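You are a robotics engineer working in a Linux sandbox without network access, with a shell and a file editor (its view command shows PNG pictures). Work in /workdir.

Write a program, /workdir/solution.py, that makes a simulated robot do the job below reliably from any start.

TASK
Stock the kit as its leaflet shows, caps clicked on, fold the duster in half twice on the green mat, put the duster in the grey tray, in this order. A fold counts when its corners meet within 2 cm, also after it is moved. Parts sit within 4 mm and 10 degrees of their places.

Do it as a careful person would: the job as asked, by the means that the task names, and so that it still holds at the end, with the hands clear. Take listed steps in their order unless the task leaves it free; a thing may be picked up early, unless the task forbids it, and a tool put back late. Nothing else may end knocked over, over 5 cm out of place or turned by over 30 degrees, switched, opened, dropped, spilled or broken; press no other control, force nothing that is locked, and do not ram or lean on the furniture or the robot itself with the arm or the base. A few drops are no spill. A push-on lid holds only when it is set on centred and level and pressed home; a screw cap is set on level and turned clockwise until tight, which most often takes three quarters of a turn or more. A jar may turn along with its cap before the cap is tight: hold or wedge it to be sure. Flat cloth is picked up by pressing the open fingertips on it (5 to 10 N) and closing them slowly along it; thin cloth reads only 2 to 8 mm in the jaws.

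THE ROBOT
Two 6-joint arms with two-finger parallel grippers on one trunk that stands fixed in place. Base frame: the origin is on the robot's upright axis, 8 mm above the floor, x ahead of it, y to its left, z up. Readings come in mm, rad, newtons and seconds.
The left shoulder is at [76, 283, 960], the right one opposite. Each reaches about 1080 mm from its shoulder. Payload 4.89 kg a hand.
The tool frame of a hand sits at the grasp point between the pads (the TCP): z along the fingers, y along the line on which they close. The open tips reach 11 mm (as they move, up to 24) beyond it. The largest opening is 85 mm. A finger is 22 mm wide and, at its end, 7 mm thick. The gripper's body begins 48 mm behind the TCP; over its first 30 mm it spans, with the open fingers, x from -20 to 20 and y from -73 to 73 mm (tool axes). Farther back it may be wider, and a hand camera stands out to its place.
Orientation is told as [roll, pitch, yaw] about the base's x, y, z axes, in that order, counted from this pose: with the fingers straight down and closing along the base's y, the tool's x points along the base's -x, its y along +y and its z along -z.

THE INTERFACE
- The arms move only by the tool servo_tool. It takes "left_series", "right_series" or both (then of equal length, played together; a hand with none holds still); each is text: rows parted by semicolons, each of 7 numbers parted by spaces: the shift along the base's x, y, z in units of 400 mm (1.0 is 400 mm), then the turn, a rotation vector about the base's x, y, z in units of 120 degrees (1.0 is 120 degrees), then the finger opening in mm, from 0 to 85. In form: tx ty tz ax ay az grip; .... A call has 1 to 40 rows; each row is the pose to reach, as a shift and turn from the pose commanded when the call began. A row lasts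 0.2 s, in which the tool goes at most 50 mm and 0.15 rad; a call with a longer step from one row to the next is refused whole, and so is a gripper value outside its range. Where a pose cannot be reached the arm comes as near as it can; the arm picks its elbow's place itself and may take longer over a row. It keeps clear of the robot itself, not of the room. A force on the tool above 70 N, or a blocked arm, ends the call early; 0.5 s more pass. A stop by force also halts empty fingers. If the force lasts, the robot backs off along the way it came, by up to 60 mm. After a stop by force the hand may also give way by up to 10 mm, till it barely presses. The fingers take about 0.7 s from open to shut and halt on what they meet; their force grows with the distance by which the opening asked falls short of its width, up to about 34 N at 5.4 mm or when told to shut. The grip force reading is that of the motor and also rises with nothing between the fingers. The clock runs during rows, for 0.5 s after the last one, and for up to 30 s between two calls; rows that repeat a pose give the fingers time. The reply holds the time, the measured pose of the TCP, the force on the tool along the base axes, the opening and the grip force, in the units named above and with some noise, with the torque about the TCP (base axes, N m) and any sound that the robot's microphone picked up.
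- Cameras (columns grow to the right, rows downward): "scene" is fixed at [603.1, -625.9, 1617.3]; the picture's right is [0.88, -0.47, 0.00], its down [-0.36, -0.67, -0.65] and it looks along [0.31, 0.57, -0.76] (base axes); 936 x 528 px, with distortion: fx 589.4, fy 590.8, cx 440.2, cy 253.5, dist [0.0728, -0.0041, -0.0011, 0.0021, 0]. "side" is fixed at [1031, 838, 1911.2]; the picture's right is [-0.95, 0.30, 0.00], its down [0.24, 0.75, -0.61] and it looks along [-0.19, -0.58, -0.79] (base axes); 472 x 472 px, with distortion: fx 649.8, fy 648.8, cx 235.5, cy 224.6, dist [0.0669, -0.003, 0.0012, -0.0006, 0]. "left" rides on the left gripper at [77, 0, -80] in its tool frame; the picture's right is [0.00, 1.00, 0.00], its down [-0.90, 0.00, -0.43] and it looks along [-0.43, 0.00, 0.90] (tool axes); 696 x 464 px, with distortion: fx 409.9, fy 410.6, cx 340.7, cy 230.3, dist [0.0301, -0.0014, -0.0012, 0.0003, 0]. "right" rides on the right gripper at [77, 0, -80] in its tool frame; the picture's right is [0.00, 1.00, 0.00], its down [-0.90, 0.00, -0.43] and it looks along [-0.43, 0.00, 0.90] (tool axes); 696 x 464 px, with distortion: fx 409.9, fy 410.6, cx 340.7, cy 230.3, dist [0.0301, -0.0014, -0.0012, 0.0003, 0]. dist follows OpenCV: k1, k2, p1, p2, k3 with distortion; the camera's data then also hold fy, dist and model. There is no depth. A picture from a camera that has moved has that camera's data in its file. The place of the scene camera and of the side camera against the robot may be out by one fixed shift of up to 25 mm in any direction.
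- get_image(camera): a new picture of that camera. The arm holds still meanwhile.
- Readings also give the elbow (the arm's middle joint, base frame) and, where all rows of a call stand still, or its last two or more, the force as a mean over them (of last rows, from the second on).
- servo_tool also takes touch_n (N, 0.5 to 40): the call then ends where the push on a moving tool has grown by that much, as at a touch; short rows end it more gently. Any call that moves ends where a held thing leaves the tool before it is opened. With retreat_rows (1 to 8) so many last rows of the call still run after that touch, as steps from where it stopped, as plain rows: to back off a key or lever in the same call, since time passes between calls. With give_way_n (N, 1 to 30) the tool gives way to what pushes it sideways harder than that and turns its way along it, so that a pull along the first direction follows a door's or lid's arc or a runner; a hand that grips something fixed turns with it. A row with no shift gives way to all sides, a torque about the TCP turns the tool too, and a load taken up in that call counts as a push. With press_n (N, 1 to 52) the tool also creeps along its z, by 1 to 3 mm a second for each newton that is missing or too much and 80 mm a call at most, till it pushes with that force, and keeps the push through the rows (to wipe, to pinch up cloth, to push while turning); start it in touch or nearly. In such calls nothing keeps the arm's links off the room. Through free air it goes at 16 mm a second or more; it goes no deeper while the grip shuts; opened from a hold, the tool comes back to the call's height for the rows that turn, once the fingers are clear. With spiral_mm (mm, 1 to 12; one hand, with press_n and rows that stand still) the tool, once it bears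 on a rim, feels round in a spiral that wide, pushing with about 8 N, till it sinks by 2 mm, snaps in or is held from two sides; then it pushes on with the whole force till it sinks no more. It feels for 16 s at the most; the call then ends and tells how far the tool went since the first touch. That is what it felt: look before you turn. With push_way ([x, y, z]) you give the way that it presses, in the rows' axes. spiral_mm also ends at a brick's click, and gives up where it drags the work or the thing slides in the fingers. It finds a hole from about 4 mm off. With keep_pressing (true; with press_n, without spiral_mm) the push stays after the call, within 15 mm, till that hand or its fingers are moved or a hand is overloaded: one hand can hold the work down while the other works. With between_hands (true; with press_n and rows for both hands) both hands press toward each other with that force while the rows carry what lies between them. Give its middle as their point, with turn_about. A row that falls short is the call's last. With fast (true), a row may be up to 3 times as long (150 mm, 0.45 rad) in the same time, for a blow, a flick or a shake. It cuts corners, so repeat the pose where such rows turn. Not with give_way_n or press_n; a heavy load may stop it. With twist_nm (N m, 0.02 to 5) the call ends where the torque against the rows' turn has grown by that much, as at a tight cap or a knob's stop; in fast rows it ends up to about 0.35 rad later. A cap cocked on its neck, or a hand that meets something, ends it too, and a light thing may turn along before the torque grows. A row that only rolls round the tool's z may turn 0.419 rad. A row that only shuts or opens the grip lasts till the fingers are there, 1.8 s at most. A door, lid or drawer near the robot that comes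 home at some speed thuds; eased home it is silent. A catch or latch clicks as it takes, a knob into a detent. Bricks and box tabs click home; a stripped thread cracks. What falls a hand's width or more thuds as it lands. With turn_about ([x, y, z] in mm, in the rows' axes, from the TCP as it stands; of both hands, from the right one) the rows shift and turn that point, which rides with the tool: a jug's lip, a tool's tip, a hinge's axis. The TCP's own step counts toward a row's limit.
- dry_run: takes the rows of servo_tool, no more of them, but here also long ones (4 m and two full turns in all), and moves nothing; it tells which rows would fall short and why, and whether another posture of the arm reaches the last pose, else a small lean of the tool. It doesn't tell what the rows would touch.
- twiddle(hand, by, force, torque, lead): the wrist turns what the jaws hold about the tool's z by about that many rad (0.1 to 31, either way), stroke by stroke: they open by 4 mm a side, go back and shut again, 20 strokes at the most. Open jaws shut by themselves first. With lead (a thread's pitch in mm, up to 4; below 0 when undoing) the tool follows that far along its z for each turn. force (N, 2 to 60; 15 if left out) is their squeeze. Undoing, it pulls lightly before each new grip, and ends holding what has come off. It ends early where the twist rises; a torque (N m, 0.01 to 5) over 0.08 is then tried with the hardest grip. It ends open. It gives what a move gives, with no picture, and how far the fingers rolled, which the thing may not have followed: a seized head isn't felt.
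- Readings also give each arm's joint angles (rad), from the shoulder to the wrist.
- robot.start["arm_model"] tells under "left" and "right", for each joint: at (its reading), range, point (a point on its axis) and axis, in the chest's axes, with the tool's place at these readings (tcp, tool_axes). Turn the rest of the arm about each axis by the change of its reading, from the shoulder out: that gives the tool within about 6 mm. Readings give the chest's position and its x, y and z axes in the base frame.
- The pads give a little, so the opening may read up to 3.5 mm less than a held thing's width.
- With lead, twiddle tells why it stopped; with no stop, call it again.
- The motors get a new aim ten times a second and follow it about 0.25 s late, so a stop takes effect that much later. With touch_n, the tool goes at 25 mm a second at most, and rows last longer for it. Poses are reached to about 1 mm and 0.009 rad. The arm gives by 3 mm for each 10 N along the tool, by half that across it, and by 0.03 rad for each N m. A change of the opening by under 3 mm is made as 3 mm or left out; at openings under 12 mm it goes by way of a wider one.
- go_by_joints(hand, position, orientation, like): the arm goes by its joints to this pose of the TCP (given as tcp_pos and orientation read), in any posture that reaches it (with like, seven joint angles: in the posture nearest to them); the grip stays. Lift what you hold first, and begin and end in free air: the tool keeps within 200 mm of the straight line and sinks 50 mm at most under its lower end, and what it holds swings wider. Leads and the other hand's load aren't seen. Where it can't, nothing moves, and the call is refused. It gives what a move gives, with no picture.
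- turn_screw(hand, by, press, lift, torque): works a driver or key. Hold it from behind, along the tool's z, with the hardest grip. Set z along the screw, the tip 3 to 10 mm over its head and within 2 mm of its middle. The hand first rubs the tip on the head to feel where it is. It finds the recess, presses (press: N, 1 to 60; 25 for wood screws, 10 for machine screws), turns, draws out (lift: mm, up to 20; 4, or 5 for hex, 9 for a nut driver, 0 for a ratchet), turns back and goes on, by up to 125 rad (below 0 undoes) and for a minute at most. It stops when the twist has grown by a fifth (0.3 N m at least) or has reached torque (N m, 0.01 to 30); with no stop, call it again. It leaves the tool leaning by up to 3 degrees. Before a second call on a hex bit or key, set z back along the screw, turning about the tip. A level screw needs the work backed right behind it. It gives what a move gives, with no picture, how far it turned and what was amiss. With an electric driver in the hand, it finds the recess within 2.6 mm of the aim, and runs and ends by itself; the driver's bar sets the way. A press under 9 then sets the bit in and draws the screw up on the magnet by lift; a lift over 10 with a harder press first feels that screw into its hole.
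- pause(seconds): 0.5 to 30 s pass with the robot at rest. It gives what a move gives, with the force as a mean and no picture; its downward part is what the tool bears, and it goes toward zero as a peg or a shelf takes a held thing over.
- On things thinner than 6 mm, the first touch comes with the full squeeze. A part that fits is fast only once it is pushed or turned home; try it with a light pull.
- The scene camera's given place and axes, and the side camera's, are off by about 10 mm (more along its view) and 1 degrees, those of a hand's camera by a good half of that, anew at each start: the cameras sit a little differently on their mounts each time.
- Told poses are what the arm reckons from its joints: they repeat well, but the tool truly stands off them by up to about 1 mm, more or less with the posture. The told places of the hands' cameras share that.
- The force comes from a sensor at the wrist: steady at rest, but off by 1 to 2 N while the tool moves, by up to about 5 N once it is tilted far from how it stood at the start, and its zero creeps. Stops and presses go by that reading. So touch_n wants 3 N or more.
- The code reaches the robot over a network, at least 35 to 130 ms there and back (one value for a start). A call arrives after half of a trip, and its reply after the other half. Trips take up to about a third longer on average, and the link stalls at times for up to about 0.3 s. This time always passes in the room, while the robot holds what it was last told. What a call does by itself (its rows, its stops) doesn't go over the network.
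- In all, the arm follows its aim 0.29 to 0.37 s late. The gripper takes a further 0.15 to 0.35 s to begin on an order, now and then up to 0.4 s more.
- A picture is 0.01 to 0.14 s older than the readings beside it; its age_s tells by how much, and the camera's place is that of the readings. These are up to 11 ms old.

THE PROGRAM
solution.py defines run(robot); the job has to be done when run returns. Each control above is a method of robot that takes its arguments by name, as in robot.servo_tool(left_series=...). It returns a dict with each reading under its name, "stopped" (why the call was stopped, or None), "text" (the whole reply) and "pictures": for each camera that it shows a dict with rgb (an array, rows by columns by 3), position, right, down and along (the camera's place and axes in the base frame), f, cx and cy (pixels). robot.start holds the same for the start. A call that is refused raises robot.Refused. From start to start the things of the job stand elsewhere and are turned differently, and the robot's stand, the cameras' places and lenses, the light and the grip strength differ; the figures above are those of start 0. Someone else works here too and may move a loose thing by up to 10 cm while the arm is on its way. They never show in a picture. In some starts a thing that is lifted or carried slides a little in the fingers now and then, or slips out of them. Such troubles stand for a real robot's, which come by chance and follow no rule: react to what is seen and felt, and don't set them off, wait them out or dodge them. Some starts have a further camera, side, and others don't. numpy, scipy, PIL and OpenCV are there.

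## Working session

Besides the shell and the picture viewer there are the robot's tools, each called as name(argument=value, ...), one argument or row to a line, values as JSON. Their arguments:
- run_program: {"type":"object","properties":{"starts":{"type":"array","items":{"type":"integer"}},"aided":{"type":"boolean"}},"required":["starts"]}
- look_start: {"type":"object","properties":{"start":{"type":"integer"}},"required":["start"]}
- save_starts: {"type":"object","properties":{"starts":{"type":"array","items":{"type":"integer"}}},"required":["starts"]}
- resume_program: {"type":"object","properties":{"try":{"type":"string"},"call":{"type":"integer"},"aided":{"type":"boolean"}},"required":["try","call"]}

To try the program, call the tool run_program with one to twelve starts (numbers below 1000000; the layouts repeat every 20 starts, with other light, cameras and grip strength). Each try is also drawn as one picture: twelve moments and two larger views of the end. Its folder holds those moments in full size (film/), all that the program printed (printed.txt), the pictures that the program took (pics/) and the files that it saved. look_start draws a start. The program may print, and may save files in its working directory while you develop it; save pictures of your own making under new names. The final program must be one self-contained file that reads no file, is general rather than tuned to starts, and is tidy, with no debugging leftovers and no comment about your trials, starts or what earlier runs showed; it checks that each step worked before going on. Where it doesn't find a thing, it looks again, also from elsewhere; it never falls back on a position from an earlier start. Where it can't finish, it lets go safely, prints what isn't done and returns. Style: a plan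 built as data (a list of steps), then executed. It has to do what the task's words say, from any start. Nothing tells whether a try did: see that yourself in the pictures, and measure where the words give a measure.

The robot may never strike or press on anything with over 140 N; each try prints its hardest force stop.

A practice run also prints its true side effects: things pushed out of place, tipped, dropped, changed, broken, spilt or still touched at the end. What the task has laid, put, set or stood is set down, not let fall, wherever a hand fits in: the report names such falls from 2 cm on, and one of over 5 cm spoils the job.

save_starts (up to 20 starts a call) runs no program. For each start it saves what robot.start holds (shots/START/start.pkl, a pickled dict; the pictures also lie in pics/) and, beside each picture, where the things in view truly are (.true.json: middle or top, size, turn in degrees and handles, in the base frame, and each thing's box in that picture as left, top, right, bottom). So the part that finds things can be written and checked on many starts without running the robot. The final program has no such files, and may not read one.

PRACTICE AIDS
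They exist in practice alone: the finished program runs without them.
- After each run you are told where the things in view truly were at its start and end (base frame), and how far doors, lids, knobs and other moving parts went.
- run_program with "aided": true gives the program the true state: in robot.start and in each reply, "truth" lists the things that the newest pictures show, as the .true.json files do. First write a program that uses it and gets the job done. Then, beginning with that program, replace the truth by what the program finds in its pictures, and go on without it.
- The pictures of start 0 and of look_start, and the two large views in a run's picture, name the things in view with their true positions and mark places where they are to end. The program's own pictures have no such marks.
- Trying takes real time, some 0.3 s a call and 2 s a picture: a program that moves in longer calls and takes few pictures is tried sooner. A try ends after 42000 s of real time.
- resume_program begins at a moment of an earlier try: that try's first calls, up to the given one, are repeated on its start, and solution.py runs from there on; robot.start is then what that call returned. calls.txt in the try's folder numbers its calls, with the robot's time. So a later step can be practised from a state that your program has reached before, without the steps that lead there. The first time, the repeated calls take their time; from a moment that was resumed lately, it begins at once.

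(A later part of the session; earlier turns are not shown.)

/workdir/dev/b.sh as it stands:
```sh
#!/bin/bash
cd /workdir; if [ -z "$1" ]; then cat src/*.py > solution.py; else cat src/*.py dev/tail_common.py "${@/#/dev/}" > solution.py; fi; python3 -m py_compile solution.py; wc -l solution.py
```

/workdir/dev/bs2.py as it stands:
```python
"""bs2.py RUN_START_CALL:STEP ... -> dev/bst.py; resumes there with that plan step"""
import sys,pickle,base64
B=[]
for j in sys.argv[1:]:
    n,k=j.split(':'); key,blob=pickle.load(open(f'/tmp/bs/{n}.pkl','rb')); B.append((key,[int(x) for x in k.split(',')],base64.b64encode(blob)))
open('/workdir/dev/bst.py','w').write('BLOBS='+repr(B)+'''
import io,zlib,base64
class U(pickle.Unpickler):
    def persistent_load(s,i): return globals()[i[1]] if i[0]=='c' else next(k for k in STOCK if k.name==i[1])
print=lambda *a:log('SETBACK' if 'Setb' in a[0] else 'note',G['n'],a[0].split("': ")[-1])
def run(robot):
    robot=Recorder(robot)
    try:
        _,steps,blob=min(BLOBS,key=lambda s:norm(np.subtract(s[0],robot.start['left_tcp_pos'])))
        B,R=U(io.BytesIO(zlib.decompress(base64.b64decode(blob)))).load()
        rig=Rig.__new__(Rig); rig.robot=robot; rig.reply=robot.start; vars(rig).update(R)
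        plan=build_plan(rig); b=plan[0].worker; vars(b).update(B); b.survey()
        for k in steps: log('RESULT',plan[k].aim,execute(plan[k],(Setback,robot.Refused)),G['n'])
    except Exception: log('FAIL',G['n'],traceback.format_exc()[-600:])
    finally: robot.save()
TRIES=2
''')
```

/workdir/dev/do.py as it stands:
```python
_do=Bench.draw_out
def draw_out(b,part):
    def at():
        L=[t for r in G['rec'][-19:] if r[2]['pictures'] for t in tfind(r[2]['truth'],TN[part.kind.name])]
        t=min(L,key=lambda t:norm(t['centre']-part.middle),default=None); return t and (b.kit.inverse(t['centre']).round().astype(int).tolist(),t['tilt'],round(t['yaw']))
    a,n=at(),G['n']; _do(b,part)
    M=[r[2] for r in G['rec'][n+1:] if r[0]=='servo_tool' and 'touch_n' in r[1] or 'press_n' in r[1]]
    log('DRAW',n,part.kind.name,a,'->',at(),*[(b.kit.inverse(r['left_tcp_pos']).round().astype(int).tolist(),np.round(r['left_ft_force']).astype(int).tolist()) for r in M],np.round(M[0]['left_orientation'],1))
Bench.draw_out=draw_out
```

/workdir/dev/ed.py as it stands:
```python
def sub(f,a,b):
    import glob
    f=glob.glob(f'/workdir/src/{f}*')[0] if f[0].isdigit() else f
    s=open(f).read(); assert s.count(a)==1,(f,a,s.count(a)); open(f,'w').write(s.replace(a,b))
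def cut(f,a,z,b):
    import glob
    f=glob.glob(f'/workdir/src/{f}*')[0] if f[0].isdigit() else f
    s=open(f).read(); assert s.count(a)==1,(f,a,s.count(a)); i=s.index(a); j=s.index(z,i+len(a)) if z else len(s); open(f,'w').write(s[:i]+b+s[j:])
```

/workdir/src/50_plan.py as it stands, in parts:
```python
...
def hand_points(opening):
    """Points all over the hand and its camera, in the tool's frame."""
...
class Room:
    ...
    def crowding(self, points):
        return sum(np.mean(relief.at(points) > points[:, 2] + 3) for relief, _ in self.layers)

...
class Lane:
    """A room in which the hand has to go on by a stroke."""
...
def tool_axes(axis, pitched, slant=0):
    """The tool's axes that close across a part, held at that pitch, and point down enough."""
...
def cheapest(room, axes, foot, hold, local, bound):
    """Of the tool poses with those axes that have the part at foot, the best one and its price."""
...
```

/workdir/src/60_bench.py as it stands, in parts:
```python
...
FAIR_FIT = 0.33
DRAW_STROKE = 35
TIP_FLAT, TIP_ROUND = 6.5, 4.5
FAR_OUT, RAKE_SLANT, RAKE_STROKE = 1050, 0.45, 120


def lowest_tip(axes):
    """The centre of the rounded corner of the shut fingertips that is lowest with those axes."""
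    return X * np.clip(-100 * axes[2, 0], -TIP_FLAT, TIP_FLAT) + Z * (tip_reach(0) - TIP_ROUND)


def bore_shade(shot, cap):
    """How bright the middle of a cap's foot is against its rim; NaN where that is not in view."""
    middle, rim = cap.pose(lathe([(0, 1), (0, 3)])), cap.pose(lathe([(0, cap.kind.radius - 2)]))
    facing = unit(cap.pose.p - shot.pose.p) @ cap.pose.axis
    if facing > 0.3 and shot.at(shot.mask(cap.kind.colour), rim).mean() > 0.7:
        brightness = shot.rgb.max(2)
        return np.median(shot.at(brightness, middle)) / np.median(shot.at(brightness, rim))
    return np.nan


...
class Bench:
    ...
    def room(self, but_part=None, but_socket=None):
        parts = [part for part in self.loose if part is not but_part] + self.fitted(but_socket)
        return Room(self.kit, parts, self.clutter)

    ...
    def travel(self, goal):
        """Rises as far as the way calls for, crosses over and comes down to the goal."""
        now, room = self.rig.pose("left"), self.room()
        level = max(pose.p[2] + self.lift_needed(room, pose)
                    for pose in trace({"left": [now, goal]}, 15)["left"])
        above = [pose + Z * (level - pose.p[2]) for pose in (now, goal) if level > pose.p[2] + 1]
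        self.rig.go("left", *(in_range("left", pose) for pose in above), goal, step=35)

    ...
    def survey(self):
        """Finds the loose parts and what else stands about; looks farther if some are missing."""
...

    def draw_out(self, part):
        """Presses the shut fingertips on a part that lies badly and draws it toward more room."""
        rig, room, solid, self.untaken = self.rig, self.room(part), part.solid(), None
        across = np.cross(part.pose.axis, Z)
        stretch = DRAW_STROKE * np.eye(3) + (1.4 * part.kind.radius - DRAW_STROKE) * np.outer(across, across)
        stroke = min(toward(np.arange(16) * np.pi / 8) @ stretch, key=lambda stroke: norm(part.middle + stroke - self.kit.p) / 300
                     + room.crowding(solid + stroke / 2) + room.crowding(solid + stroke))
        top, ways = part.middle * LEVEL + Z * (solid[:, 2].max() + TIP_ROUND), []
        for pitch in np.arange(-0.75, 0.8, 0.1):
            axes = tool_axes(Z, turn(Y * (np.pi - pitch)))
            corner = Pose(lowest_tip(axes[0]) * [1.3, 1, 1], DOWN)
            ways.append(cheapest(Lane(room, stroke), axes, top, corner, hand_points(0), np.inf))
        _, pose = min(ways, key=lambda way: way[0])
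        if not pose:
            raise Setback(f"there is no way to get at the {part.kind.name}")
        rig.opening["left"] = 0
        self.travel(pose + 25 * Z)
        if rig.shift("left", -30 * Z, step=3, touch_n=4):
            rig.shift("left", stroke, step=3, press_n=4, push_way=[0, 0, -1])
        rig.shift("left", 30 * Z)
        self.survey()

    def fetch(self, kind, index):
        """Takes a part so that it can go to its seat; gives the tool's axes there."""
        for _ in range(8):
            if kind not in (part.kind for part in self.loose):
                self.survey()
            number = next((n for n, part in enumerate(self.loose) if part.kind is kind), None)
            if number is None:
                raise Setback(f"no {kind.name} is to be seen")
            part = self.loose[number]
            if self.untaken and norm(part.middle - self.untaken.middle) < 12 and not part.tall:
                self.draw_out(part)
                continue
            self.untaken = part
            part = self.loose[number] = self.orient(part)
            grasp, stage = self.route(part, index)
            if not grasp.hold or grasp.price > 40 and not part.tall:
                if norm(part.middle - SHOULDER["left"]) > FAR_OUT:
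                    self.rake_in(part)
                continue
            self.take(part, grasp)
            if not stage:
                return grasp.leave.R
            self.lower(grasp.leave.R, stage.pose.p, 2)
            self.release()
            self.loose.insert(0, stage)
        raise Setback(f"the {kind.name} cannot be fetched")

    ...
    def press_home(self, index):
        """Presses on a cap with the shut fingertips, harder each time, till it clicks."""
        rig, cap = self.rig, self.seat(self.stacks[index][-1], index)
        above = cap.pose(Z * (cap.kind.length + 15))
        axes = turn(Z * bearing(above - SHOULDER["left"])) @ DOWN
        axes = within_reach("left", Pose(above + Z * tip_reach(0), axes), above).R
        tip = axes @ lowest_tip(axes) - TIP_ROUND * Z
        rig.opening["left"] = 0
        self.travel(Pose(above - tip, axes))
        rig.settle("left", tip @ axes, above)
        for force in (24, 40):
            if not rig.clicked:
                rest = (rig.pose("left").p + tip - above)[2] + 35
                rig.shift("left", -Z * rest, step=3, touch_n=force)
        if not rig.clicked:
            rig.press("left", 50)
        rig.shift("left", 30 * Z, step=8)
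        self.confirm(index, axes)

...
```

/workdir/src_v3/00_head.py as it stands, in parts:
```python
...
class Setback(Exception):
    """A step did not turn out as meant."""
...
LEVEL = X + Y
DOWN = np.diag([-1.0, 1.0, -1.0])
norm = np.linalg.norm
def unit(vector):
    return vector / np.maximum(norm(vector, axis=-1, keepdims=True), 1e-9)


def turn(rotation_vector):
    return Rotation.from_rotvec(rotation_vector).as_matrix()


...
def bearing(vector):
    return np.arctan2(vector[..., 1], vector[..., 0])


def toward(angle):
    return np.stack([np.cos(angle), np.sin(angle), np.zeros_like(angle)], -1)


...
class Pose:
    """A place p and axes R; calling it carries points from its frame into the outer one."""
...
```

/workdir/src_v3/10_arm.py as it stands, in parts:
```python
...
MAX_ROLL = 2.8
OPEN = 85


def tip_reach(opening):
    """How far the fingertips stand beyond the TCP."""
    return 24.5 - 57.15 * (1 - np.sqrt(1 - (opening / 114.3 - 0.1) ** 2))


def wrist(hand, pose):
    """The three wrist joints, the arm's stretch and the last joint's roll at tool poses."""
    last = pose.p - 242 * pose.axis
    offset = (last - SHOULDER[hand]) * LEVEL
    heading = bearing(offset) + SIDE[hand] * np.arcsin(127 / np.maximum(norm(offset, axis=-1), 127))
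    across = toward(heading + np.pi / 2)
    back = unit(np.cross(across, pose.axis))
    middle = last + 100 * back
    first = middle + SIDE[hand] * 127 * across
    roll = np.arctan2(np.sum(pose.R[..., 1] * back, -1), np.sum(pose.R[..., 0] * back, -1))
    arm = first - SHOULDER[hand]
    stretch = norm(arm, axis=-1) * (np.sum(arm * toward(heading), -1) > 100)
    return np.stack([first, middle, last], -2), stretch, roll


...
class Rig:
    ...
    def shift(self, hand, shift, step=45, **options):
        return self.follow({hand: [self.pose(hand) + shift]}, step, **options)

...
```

View /tmp/m.png

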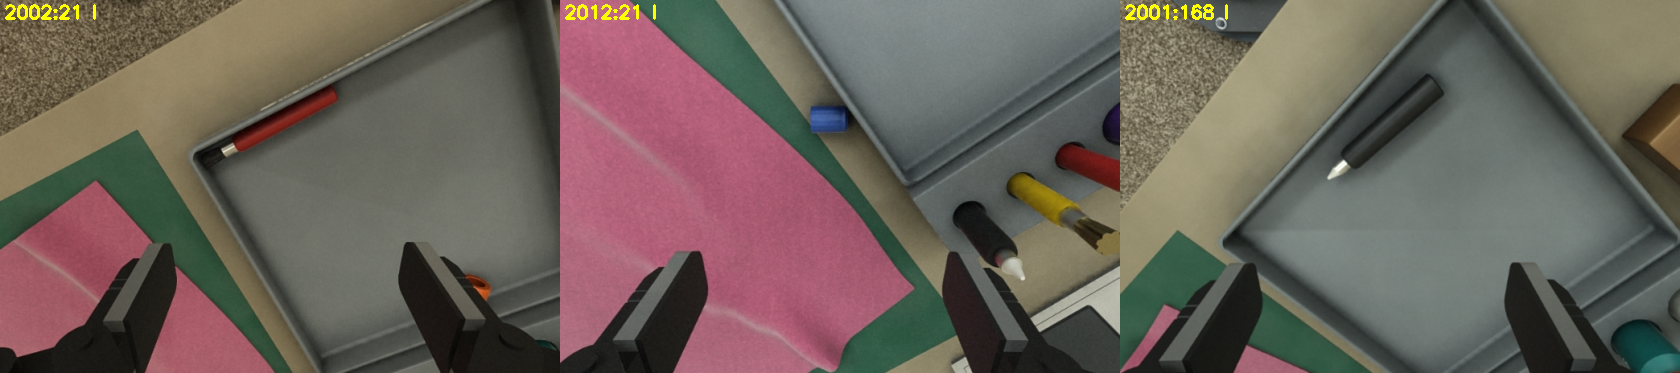

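```bash
cd /workdir/dev; export OMP_NUM_THREADS=1 OPENBLAS_NUM_THREADS=1; python3 - <<'EOF'
from ed import *
cut('60','    def draw_out(self, part):','    def fetch(','''    def draw_out(self, part):
        """Presses the shut fingertips on a part that lies badly and draws it toward more room."""
        rig, self.untaken = self.rig, None
        pose, stroke = plan_draw(self.room(part), part, self.kit)
        rig.opening["left"] = 0
        self.travel(pose + 25 * Z)
        if rig.shift("left", -30 * Z, step=3, touch_n=4):
            rig.shift("left", stroke, step=2, press_n=4, push_way=[0, 0, -1])
        rig.shift("left", 30 * Z, step=10)
        self.survey()

''')
cut('60','def lowest_tip(axes):','def bore_shade(','')
sub('60','DRAW_STROKE = 35\nTIP_FLAT, TIP_ROUND = 6.5, 4.5\n','')
sub('10','OPEN = 85\n','OPEN = 85\nTIP_FLAT, TIP_ROUND = 6.5, 4.5\n')
sub('10','def wrist(hand, pose):','''def lowest_tip(axes):
    """The lowest point of the shut fingertips, from the TCP of a tool with those axes."""
    corner = np.clip(-100 * axes[2, 0], -TIP_FLAT, TIP_FLAT)
    return axes @ [corner, 0, tip_reach(0) - TIP_ROUND] - TIP_ROUND * Z


def wrist(hand, pose):''')
sub('60','tip = axes @ lowest_tip(axes) - TIP_ROUND * Z','tip = lowest_tip(axes)')
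open('/workdir/src/50_plan.py','a').write('''def plan_draw(room, part, kit):
    """The pose with the shut fingertips on a part, and the stroke to slide or roll it free."""
    solid, along = part.solid(), toward(bearing(part.pose.axis + 0.01 * kit.R[:, 0]))
    slide, roll = 35 * along, 1.4 * part.kind.radius * np.cross(along, Z)
    top = part.middle * LEVEL + Z * solid[:, 2].max()
    stroke = min(slide, -slide, roll, -roll, key=lambda stroke: norm(top + stroke - kit.p) / 300
                 + room.crowding(solid + stroke / 2) + room.crowding(solid + stroke))
    bound, best, shut = np.inf, None, hand_points(0)
    for pitch, ahead in product((0, 0.2, -0.2, 0.4, -0.4, 0.7, -0.7), range(-4, 9, 2)):
        axes, surcharge = tool_axes(Z, turn(Y * (np.pi - pitch))), 80 * abs(pitch) + 4 * ahead
        tip = Pose(lowest_tip(axes[0]) @ axes[0], DOWN)
        price, pose = cheapest(Lane(room, stroke), axes, top + ahead * unit(stroke), tip, shut,
                               bound - surcharge)
        if price + surcharge < bound:
            bound, best = price + surcharge, pose
    if not best:
        raise Setback(f"there is no way to get at the {part.kind.name}")
    return best, stroke


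''')
sub('60','        for _ in range(8):\n            if kind not in','        for patience in range(10):\n            if kind not in')
sub('60','grasp.price > 40 and','grasp.price > 35 + 4 * patience and')
EOF
tail -c 1500 ../src/50_plan.py | head -5; python3 bs2.py 093_2002_474:7 093_2008_588:6,9 093_2003_403:1 093_2012_491:10; ./b.sh bst.py do.py
```

```text
es, part.pose.p, hold + Y * aside, wide, bound)
            if first < bound:
                second, leave = cheapest(room_at_goal, leaves, goal.p, hold, narrow, bound - first)
                if first + second < bound:
                    best = Grasp(first + second + surcharge, width + play, hold, take, leave)
1871 solution.py
```

resume_program(
  try="093_start2002",
  call=474,
  aided=true,
)

```text
start 2002: the program ran to its end; ended at 855 s after 91 calls; force stops 0; side effects: none; picture: runs/102_start2002/film.png
truly, at the start (base frame, mm): contact cleaner bottle middle [813.0, 485.0, 782.0], turned -166.0 degrees; screen cleaner bottle middle [927.0, 416.0, 782.0], turned 39.0 degrees; swab tube middle [887.0, 474.0, 782.0], turned 114.0 degrees; soft brush middle [786.0, 331.0, 800.0], turned -92.0 degrees; brass brush middle [846.0, 329.0, 800.0], turned -92.0 degrees; contact pen middle [906.0, 327.0, 797.0], turned -92.0 degrees; bottle cap middle [672.0, 409.0, 751.0], turned -81.0 degrees; bottle cap middle [752.0, 422.0, 751.0], turned -167.0 degrees; bottle cap middle [617.0, 511.0, 751.0], turned 50.0 degrees; pen cap middle [598.0, 316.0, 751.0], turned -172.0 degrees; duster middle [728.0, -177.0, 744.0], its own corners [[548.0, -30.0, 744.0], [573.0, -356.0, 743.0], [906.0, -318.0, 743.0], [881.0, -18.0, 743.0]], 96% lying open; green mat top [728.0, -202.0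, 742.0], turned -94.0 degrees; grey tray top [687.0, 162.0, 746.0], turned -94.0 degrees; small microphone middle [624.0, 582.0, 757.0], turned -97.0 degrees; small microphone middle [736.0, 574.0, 757.0], turned -92.0 degrees; brush holder middle [846.0, 329.0, 756.0], turned -92.0 degrees
truly, at the end (base frame, mm): contact cleaner bottle middle [842.0, 245.0, 790.0], turned 159.0 degrees; screen cleaner bottle middle [839.0, 200.0, 790.0], turned -39.0 degrees; swab tube middle [836.0, 157.0, 790.0], turned -43.0 degrees; soft brush middle [835.0, 124.0, 802.0], turned 152.0 degrees; brass brush middle [846.0, 328.0, 800.0], turned -92.0 degrees; contact pen middle [906.0, 326.0, 797.0], turned -92.0 degrees; bottle cap middle [842.0, 245.0, 827.0], turned -145.0 degrees; bottle cap middle [781.0, 185.0, 757.0], turned 51.0 degrees; bottle cap middle [839.0, 200.0, 827.0], turned 35.0 degrees; pen cap middle [598.0, 316.0, 751.0], turned -172.0 degrees; duster middle [728.0, -177.0, 744.0], its own corners [[548.0, -30.0, 744.0], [573.0, -356.0, 743.0], [906.0, -318.0, 743.0], [881.0, -18.0, 743.0]], 96% lying open; green mat top [728.0, -202.0, 742.0], turned -94.0 degrees; grey tray top [687.0, 162.0, 746.0], turned -94.0 degrees; cleaning kit middle [719.0, 159.0, 762.0], turned -94.0 degrees; brush holder middle [846.0, 329.0, 756.0], turned -92.0 degrees; cleaning kit leaflet middle [1074.0, 203.0, 875.0], turned -97.0 degrees
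```

resume_program(
  try="093_start2008",
  call=588,
  aided=true,
)

```text
start 2008: the program ran to its end; ended at 1024 s after 123 calls; force stops 0; side effects: none; picture: runs/103_start2008/film.png
truly, at the start (base frame, mm): contact cleaner bottle middle [588.0, 429.0, 779.0], turned 37.0 degrees; screen cleaner bottle middle [489.0, 293.0, 779.0], turned -172.0 degrees; swab tube middle [487.0, 402.0, 779.0], turned -144.0 degrees; soft brush middle [670.0, 255.0, 797.0], turned -74.0 degrees; brass brush middle [727.0, 272.0, 797.0], turned -74.0 degrees; contact pen middle [785.0, 289.0, 794.0], turned -74.0 degrees; bottle cap middle [782.0, 366.0, 748.0], turned -128.0 degrees; bottle cap middle [608.0, 345.0, 748.0], turned 3.0 degrees; bottle cap middle [609.0, 251.0, 748.0], turned -161.0 degrees; pen cap middle [553.0, 362.0, 748.0], turned 36.0 degrees; duster middle [641.0, -256.0, 741.0], its own corners [[444.0, -130.0, 741.0], [507.0, -452.0, 740.0], [833.0, -375.0, 740.0], [774.0, -80.0, 740.0]], 97% lying open; green mat top [641.0, -282.0, 739.0], turned -89.0 degrees; grey tray top [568.0, 77.0, 743.0], turned -89.0 degrees; small microphone middle [581.0, 493.0, 754.0], turned -87.0 degrees; small microphone middle [469.0, 490.0, 754.0], turned -92.0 degrees; tall battery pack middle [607.0, 613.0, 801.0], turned -89.0 degrees
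truly, at the end (base frame, mm): contact cleaner bottle middle [715.0, 173.0, 787.0], turned 12.0 degrees; screen cleaner bottle middle [716.0, 128.0, 787.0], turned 83.0 degrees; swab tube middle [715.0, 86.0, 787.0], turned -137.0 degrees; soft brush middle [717.0, 51.0, 799.0], turned -140.0 degrees; brass brush middle [716.0, 19.0, 799.0], turned -133.0 degrees; contact pen middle [717.0, -16.0, 796.0], turned 104.0 degrees; bottle cap middle [716.0, 128.0, 824.0], turned -158.0 degrees; bottle cap middle [715.0, 173.0, 824.0], turned -52.0 degrees; bottle cap middle [715.0, 86.0, 824.0], turned -56.0 degrees; pen cap middle [553.0, 362.0, 748.0], turned 36.0 degrees; duster middle [641.0, -255.0, 741.0], its own corners [[449.0, -123.0, 741.0], [507.0, -452.0, 740.0], [833.0, -375.0, 740.0], [773.0, -79.0, 740.0]], 96% lying open; green mat top [641.0, -282.0, 739.0], turned -89.0 degrees; grey tray top [566.0, 78.0, 743.0], turned -89.0 degrees; cleaning kit middle [598.0, 78.0, 759.0], turned -89.0 degrees; brush holder middle [727.0, 272.0, 753.0], turned -74.0 degrees; cleaning kit leaflet middle [953.0, 167.0, 871.0], turned -88.0 degrees
```

```bash
cd /workdir/runs; grep -h "^DRAW\|^SETB\|^RESULT\|^FAIL\|^ take" 10[23]*/log.txt | sed 's/, /,/g; s/ lean.*//' | cut -c1-170
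```

```text
DRAW 21 red brush ([-104,-62,11],90,178) -> ([-100,-63,11],90,178) ([-99,-50,43],[1,0,1]) ([-90,-49,42],[0,0,1]) [ 0.  -0.2 -0.1]
DRAW 46 red brush ([-100,-63,11],90,178) -> ([-84,-62,11],90,-2) ([-99,-50,42],[0,0,1]) ([-89,-49,43],[0,0,6]) [ 0.  -0.2 -0.1]
 take 78 red brush price 23.9
RESULT fit the red brush at socket 4 True 91
DRAW 30 bottle cap ([103,-19,14],90,93) -> ([84,-20,13],0,22) ([102,-18,51],[0,-1,1]) ([66,-20,47],[1,0,0]) [-0.   0.2 -0.1]
 take 73 bottle cap price 1.8
RESULT fit the bottle cap at socket 3 True 96
 take 108 pen price 9.4
RESULT fit the pen at socket 6 True 123
```

```bash
cd /workdir/dev; ./b.sh; python3 undef.py x | grep -v "unused local"; awk 'length>100' ../solution.py | head; wc ../solution.py ../src/*
```

```text
1790 solution.py
undefined []
unused ['__matmul__', '__add__', '__init__', '__call__', '_', 'run']
  1790  10264  84550 ../solution.py
    97    326   2763 ../src/00_head.py
   190   1060   8597 ../src/10_arm.py
   139    877   7144 ../src/20_vision.py
   103    621   5240 ../src/30_kit.py
   161    920   7125 ../src/40_parts.py
   239   1424  10920 ../src/50_plan.py
   377   2174  19277 ../src/60_bench.py
   430   2641  21566 ../src/70_cloth.py
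    54    221   1918 ../src/90_run.py
  3580  20528 169100 total
```

```bash
cd /workdir; cat src/00_head* src/10_arm* src/20_vision*
```

```text
"""Stocks the cleaning kit, folds the duster twice on the mat and lays it in the tray.

Lengths are in mm, angles in rad and forces in N. The kit's frame has its origin on the table
under the middle of the tray, x toward the row of sockets, y along that row and z up.
"""
from collections import Counter
from collections.abc import Callable
from contextlib import suppress
from dataclasses import dataclass
from itertools import permutations, product

import cv2
import numpy as np
from scipy.optimize import least_squares
from scipy.spatial.transform import Rotation


class Setback(Exception):
    """A step did not turn out as meant."""


# ---------------------------------------------------------------------------------- geometry

X, Y, Z = np.eye(3)
LEVEL = X + Y
DOWN = np.diag([-1.0, 1.0, -1.0])
norm = np.linalg.norm


def unit(vector):
    return vector / np.maximum(norm(vector, axis=-1, keepdims=True), 1e-9)


def turn(rotation_vector):
    return Rotation.from_rotvec(rotation_vector).as_matrix()


def turn_between(start, end):
    return Rotation.from_matrix(end @ start.T).as_rotvec()


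def swing(start, end):
    """The shortest rotation vector that takes one direction to another."""
    axis = np.cross(start, end)
    return unit(axis) * np.arctan2(norm(axis), start @ end)


def bearing(vector):
    return np.arctan2(vector[..., 1], vector[..., 0])


def toward(angle):
    return np.stack([np.cos(angle), np.sin(angle), np.zeros_like(angle)], -1)


def lattice(*ranges):
    return np.stack(np.meshgrid(*ranges, indexing="ij"), -1).reshape(-1, len(ranges)).astype(float)


def lathe(profile, sides=32):
    """Points on a body of revolution about z, from (height, radius) pairs."""
    ring = toward(np.linspace(0, 2 * np.pi, sides, endpoint=False))
    return np.vstack([ring * radius + Z * height for height, radius in profile])


@dataclass(frozen=True, eq=False)
class Pose:
    """A place p and axes R; calling it carries points from its frame into the outer one."""
    p: np.ndarray
    R: np.ndarray

    def __call__(self, points):
        return np.asarray(points, float) @ self.R.T + self.p

    def __matmul__(self, other):
        return Pose(self(other.p), self.R @ other.R)

    def __add__(self, shift):
        return Pose(self.p + shift, self.R)

    @property
    def inverse(self):
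        return Pose(-self.p @ self.R, self.R.T)

    @property
    def axis(self):
        return self.R[..., 2]

    def turned(self, rotation_vector, pivot):
        rotation = turn(rotation_vector)
        return Pose(pivot + rotation @ (self.p - pivot), rotation @ self.R)

    def nudged(self, change):
        """Shifted (mm) and turned (mrad) in its own axes."""
        return self @ Pose(change[:3], turn(change[3:] / 1000))


# -------------------------------------------------------------------------------------- arms

HANDS = ("left", "right")
SIDE = {"left": 1, "right": -1}
SHOULDER = {hand: np.array([60.0, 420.0 * SIDE[hand], 960.0]) for hand in HANDS}
MIN_STRETCH, MAX_STRETCH = 200, 806
MAX_ROLL = 2.8
OPEN = 85
TIP_FLAT, TIP_ROUND = 6.5, 4.5


def tip_reach(opening):
    """How far the fingertips stand beyond the TCP."""
    return 24.5 - 57.15 * (1 - np.sqrt(1 - (opening / 114.3 - 0.1) ** 2))


def lowest_tip(axes):
    """The lowest point of the shut fingertips, from the TCP of a tool with those axes."""
    corner = np.clip(-100 * axes[2, 0], -TIP_FLAT, TIP_FLAT)
    return axes @ [corner, 0, tip_reach(0) - TIP_ROUND] - TIP_ROUND * Z


def wrist(hand, pose):
    """The three wrist joints, the arm's stretch and the last joint's roll at tool poses."""
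    last = pose.p - 242 * pose.axis
    offset = (last - SHOULDER[hand]) * LEVEL
    heading = bearing(offset) + SIDE[hand] * np.arcsin(127 / np.maximum(norm(offset, axis=-1), 127))
    across = toward(heading + np.pi / 2)
    back = unit(np.cross(across, pose.axis))
    middle = last + 100 * back
    first = middle + SIDE[hand] * 127 * across
    roll = np.arctan2(np.sum(pose.R[..., 1] * back, -1), np.sum(pose.R[..., 0] * back, -1))
    arm = first - SHOULDER[hand]
    stretch = norm(arm, axis=-1) * (np.sum(arm * toward(heading), -1) > 100)
    return np.stack([first, middle, last], -2), stretch, roll


def within_reach(hand, pose, pivot, hinge=None):
    """The pose, leant about the pivot as little as the arm's length calls for."""
    hinge = unit(np.cross(pivot - SHOULDER[hand], Z)) if hinge is None else hinge
    for lean in sorted(np.arange(-1, 1, 0.01), key=abs):
        leant = pose.turned(hinge * lean, pivot)
        if MIN_STRETCH < wrist(hand, leant)[1] < MAX_STRETCH:
            return leant
    raise Setback(f"the {hand} arm does not reach")


def attitude(hand, pose):
    """The tool's lean and yaw, the yaw counted so that the last joint stays in its range."""
    lean = swing(-Z, pose.axis)
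    yaw = bearing(turn(-lean) @ -pose.R[:, 0])
    rough = bearing(pose.p - SHOULDER[hand]) + wrist(hand, pose)[2]
    return lean + Z * (yaw + 2 * np.pi * np.round((rough - yaw) / (2 * np.pi)))


def trace(paths, step):
    """Fills in each hand's list of poses with steps short enough for a row, the hands in time."""
    knots = np.array([[[pose.p, attitude(hand, pose)] for pose in path]
                      for hand, path in paths.items()]).swapaxes(0, 1)
    track = [knots[0]]
    for here, there in zip(knots, knots[1:]):
        count = 1 + int((norm(there - here, axis=-1) / [step, 0.12]).max())
        track += list(np.linspace(here, there, count + 1)[1:])
    return {hand: [Pose(p, turn(angles * LEVEL) @ turn(angles * Z) @ DOWN) for p, angles in own]
            for hand, own in zip(paths, np.swapaxes(track, 0, 1))}


def in_range(hand, pose):
    """The pose, shifted toward or away from the shoulder as far as the arm's length calls for."""
    while wrist(hand, pose)[1] < MIN_STRETCH:
        pose += 3 * X
    while wrist(hand, pose)[1] > MAX_STRETCH + 8:
        pose += 3 * unit((SHOULDER[hand] - pose.p) * LEVEL)
    return pose


def finger_boxes(opening):
    """The fingers and their links as boxes, each a range of the tool's x, y and z."""
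    tip = tip_reach(opening)
    return [((-wide, wide), (side * opening / 2, side * min(opening / 2 + thick, 73)),
             (tip - back, tip - front))
            for wide, thick, front, back in ((11, 7.5, 0, 6), (11, 13.5, 6, 40), (15, 32, 40, 55),
                                             (18, 45, 55, 70), (20, 73, 70, 120))
            for side in (-1, 1)]


class Rig:
    """The robot, moved by absolute poses, with its newest readings."""

    def __init__(self, robot):
        self.robot = robot
        self.reply = robot.start
        self.clicked = False
        self.opening = dict.fromkeys(HANDS, OPEN)
        self.trim = {hand: np.zeros(6) for hand in HANDS}
        self.gain = {hand: np.ones(3) for hand in HANDS}
        self.mount = {hand: self.pose(hand).inverse @ Shot(robot.start["pictures"][hand]).pose
                      for hand in HANDS}

    def pose(self, hand):
        axes = Rotation.from_euler("xyz", self.reply[f"{hand}_orientation"]).as_matrix() @ DOWN
        return Pose(np.array(self.reply[f"{hand}_tcp_pos"], float), axes)

    def width(self, hand):
        return self.reply[f"{hand}_gripper_width"]

    def look(self, hand):
        self.pause(0.5)
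        picture = self.robot.get_image(camera=hand)["pictures"][hand]
        shot = Shot(picture, self.trim[hand], self.gain[hand])
        for box in finger_boxes(self.width(hand))[:6]:
            shot.hidden |= shot.cover(self.pose(hand)(lattice(*box)))
        return shot

    def pause(self, seconds):
        self.reply = self.robot.pause(seconds=seconds)

    def send(self, rows, **options):
        """Plays rows of (shift, turn, opening) for each hand; tells whether they were stopped."""
        series = {}
        for hand, steps in rows.items():
            numbers = [[*shift / 400, *spin / np.radians(120), gap] for shift, spin, gap in steps]
            lines = [" ".join(f"{number:.6f}" for number in row) for row in numbers]
            series[f"{hand}_series"] = ";".join(lines)
            self.opening[hand] = steps[-1][2]
        self.reply = self.robot.servo_tool(**series, **options)
        heard = self.reply["text"].partition("heard")[2].partition("\n")[0]
        self.clicked |= "snap" in heard or "click" in heard
        return bool(self.reply["stopped"])

    def follow(self, paths, step=45, **options):
        """Takes the hands through their lists of poses; tells whether they were stopped."""
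        tracks = trace({hand: [self.pose(hand), *path] for hand, path in paths.items()}, step)
        for first in range(0, min(map(len, tracks.values())) - 1, 40):
            rows = {hand: [(pose.p - track[first].p, turn_between(track[first].R, pose.R),
                            self.opening[hand]) for pose in track[first + 1:first + 41]]
                    for hand, track in tracks.items()}
            if self.send(rows, **options):
                return True
        return False

    def go(self, hand, *path, step=45):
        """Moves one hand through free air."""
        if self.follow({hand: path}, step) or norm(self.pose(hand).p - path[-1].p) > 25:
            raise Setback(f"the {hand} hand was held up: {self.reply['stopped']}")

    def settle(self, hand, point, place):
        """Takes up what little a point of the tool is off its place."""
        for _ in range(3):
            if norm(place - self.pose(hand)(point)) > 0.5:
                self.shift(hand, place - self.pose(hand)(point))
        if norm(place - self.pose(hand)(point)) > 3:
            raise Setback(f"the {hand} hand falls short")

    def shift(self, hand, shift, step=45, **options):
        return self.follow({hand: [self.pose(hand) + shift]}, step, **options)

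    def grip(self, hand, opening, rows=1, **options):
        return self.send({hand: [(0 * Z, 0 * Z, opening)] * rows}, **options)

    def press(self, hand, force, rows=6, **options):
        self.grip(hand, self.opening[hand], rows, press_n=force, push_way=[0, 0, -1], **options)

    def relax(self, hand):
        """Gives way as far as the arm is sprung by a push."""
        force = np.array(self.reply[f"{hand}_ft_force"])
        if norm(force) > 5:
            self.shift(hand, force * [0.13, 0.13, 0.25])

    def park(self, hand):
        """Lifts the hand and draws it back to its own side."""
        now = self.pose(hand)
        rest = SHOULDER[hand] + [400, 130 * SIDE[hand], 100]
        risen = Pose(now.p * LEVEL + Z * max(now.p[2], rest[2] - 80), now.R)
        self.go(hand, in_range(hand, risen), Pose(rest, DOWN))

    def withdraw(self):
        """Parks both hands, whichever of them is in the other's way."""
        for hand in (*HANDS, HANDS[0]):
            with suppress(Setback, self.robot.Refused):
                self.park(hand)

    def view_pose(self, hand, target, distance, tilt, side=0.0, roll=0.0):
        """The tool pose from which the camera has the target in the part clear of the fingers."""
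        sight = turn(Z * (bearing(target - SHOULDER[hand]) + side)) @ turn(-Y * tilt)
        axes = sight @ np.column_stack([Y, X, -Z]) @ turn(Z * roll) @ turn(-X * 0.2)
        camera = Pose(target + distance * sight[:, 2], axes)
        return within_reach(hand, camera @ self.mount[hand].inverse, target)


# ---------------------------------------------------------------------------------- pictures

# Boxes of hue, saturation and value, in pictures scaled so that the kit is a middle grey.
ANY = (-360, 360)
COLOURS = {
    "white": [((-10, 70), (0.05, 0.2), (0.35, 9)), (ANY, (0, 0.2), (0.72, 9))],
    "teal": [((125, 195), (0.17, 1), (0.08, 9))],
    "purple": [((250, 310), (0.15, 1), (0.08, 9)), ((-50, -10), (0.1, 0.3), (0.08, 9))],
    "red": [((-8, 11), (0.6, 1), (0.15, 9))],
    "yellow": [((39, 56), (0.72, 1), (0.25, 9))],
    "black": [(ANY, (0, 0.55), (0, 0.2))],
    "sheen": [(ANY, (0, 0.2), (0, 0.38))],
    "orange": [((11, 25), (0.55, 1), (0.6, 9)), ((10, 23), (0.6, 1), (0.1, 9))],
    "blue": [((208, 240), (0.3, 1), (0.06, 9))],
    "pink": [((-35, -3), (0.25, 0.72), (0.15, 9))],
    "green": [((115, 165), (0.18, 1), (0.08, 9))],
    "table": [((28, 46), (0.2, 0.43), (0.22, 9))],
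}


def sample(image, pixels):
    """Image values at pixel places of any shape; NaN outside the image."""
    flat = np.clip(pixels.reshape(-1, 2), -9, 9999).astype(np.float32)
    rows = np.resize(flat, (len(flat) // 1024 + 1, 1024, 2))
    values = cv2.remap(image, rows, None, cv2.INTER_LINEAR, borderValue=(np.nan,) * 3)
    channels = image.shape[2:]
    return values.reshape(-1, *channels)[:len(flat)].reshape(pixels.shape[:-1] + channels)


class Shot:
    """A picture with its camera, corrected for the mount's error and the colour cast."""

    def __init__(self, picture, trim=np.zeros(6), gain=1.0):
        axes = np.column_stack([picture["right"], picture["down"], picture["along"]])
        told = Pose(np.array(picture["position"], float), Rotation.from_matrix(axes).as_matrix())
        self.pose = told.nudged(trim)
        self.rgb = (picture["rgb"] * gain / 255).astype(np.float32)
        self.focus = np.array([picture["f"], picture.get("fy", picture["f"])])
        self.centre = np.array([picture["cx"], picture["cy"]])
        self.lens = picture.get("dist", [0] * 5)
        self.hidden = np.zeros(self.rgb.shape[:2], bool)
        self.masks = {}

    def pixels(self, local):
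        """Where points given in the camera's own frame appear."""
        flat = np.clip(local[..., :2] / np.maximum(local[..., 2:], 1e-3), -2, 2)
        x, y = flat[..., 0], flat[..., 1]
        k1, k2, p1, p2, k3 = self.lens
        r = x * x + y * y
        bulge = 1 + r * (k1 + r * (k2 + r * k3)) + 2 * (p1 * y + p2 * x)
        return np.stack([x * bulge + p2 * r, y * bulge + p1 * r], -1) * self.focus + self.centre

    def project(self, points):
        return self.pixels(self.pose.inverse(points))

    def at(self, image, points):
        return sample(image, self.project(points))

    def mask(self, colour):
        """1 where the picture has that colour, 0 where it has not, NaN where it is hidden."""
        if colour not in self.masks:
            mask = self.darkness() if colour == "dark" else self.coloured(COLOURS[colour])
            if colour == "black":
                mask = np.maximum(mask, self.coloured(COLOURS["sheen"]) * self.darkness())
            self.masks[colour] = np.where(self.hidden, np.nan, mask)
        return self.masks[colour]

    def darkness(self):
        """High where the picture is much darker than its surroundings."""
        grey = cv2.GaussianBlur(self.rgb.mean(2), (0, 0), 1) + 0.01
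        return np.clip(1.6 * (1 - grey / cv2.dilate(grey, np.ones((21, 21)))), 0, 1)

    def coloured(self, boxes):
        hsv = cv2.cvtColor(cv2.GaussianBlur(self.rgb, (0, 0), 0.8), cv2.COLOR_RGB2HSV)
        hsv[..., 0] = (hsv[..., 0] + 50) % 360 - 50
        mask = np.any([cv2.inRange(hsv, *np.array(box, float).T) for box in boxes], 0)
        return cv2.GaussianBlur(mask.astype(np.float32), (0, 0), 0.8)

    def cover(self, points):
        """The pixels that a convex body covers, and a narrow border."""
        hull = cv2.convexHull(self.project(points).round().astype(np.int32))
        covered = cv2.fillConvexPoly(np.zeros(self.hidden.shape, np.uint8), hull, 1)
        return cv2.polylines(covered, [hull], True, 1, 3) > 0


def match_outline(rgb, mask, corners, reach):
    """Seeks the edge of a masked region across the convex outline of some pixels.

    Gives weights that mix the corners into outline points, the outline's normals there,
    the edge found along each normal, and which points of the outline were in view.
    """
    hull = cv2.convexHull(corners.astype(np.float32), returnPoints=False).ravel()
    sides = corners[np.roll(hull, -1)] - corners[hull]
    marks = np.r_[0, np.cumsum(norm(sides, axis=1))]
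    spots = np.interp((np.arange(80) + 0.5) / 80 * marks[-1], marks, np.arange(len(marks)))
    side = np.minimum(spots.astype(int), len(hull) - 1)
    share, pick = (spots - side)[:, None], np.eye(len(corners))
    mix = pick[hull[side]] * (1 - share) + pick[np.roll(hull, -1)[side]] * share
    normals = unit(sides[side][:, ::-1] * [1, -1])
    offsets = np.arange(-reach - 2.5, reach + 2.6, 0.5)
    lines = (mix @ corners)[:, None] + offsets[:, None] * normals[:, None]
    strips = lines + np.array([-1, 0, 1])[:, None, None, None] * unit(sides[side])[:, None]
    colour, inside = sample(rgb, strips).mean(0), sample(mask, strips).mean(0)
    drop = np.nan_to_num(inside[:, :-10] - inside[:, 10:])
    slope = np.nan_to_num(norm(colour[:, 3:-7] - colour[:, 7:-3], axis=-1))
    best, each = np.argmax(slope * np.clip(drop, 0, 0.5), 1), np.arange(len(mix))
    near = np.abs(offsets[5:-5] - offsets[5 + best, None]) <= 1.5
    steepest = slope[each, best]
    peak = near * np.maximum(slope - 0.6 * steepest[:, None], 0) + 1e-9
    found = mix @ corners + normals * (peak @ offsets[5:-5] / peak.sum(1))[:, None]
    good = (drop[each, best] > 0.3) & (steepest > 0.25 * np.percentile(steepest, 80))
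    return mix[good], normals[good], found[good], np.isfinite(inside.sum(1)) | good


def fit_outlines(model, images, spread, reaches=(8, 4, 2), start=None, weights=None):
    """Finds the numbers for which the outlines that model(numbers) gives lie on edges.

    images holds a picture and a mask for each outline, spread the likely size of each number.
    Gives the numbers and, for each outline, the share of it that met an edge.
    """
    numbers = np.zeros(len(spread)) if start is None else start

    def gaps(trial):
        return [np.sum((mix @ corners - found) * normals, 1)
                for corners, (mix, normals, found, _) in zip(model(trial), matches)]

    def cost(trial):
        gap = np.concatenate(gaps(trial)) / (0.25 * reach)
        return np.r_[weight * np.sign(gap) * np.sqrt(np.log1p(gap ** 2)), trial / spread]

    for reach in reaches:
        matches = [match_outline(*image, corners, reach)
                   for image, corners in zip(images, model(numbers))]
        weight = np.repeat(weights or [1] * len(images), [len(match[0]) for match in matches])
        numbers = least_squares(cost, numbers, x_scale=spread, ftol=1e-4, method="lm").x
    return numbers, np.array([np.sum(np.abs(gap) < 1.2) / max(match[3].sum(), 30)
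                              for gap, match in zip(gaps(numbers), matches)])
```

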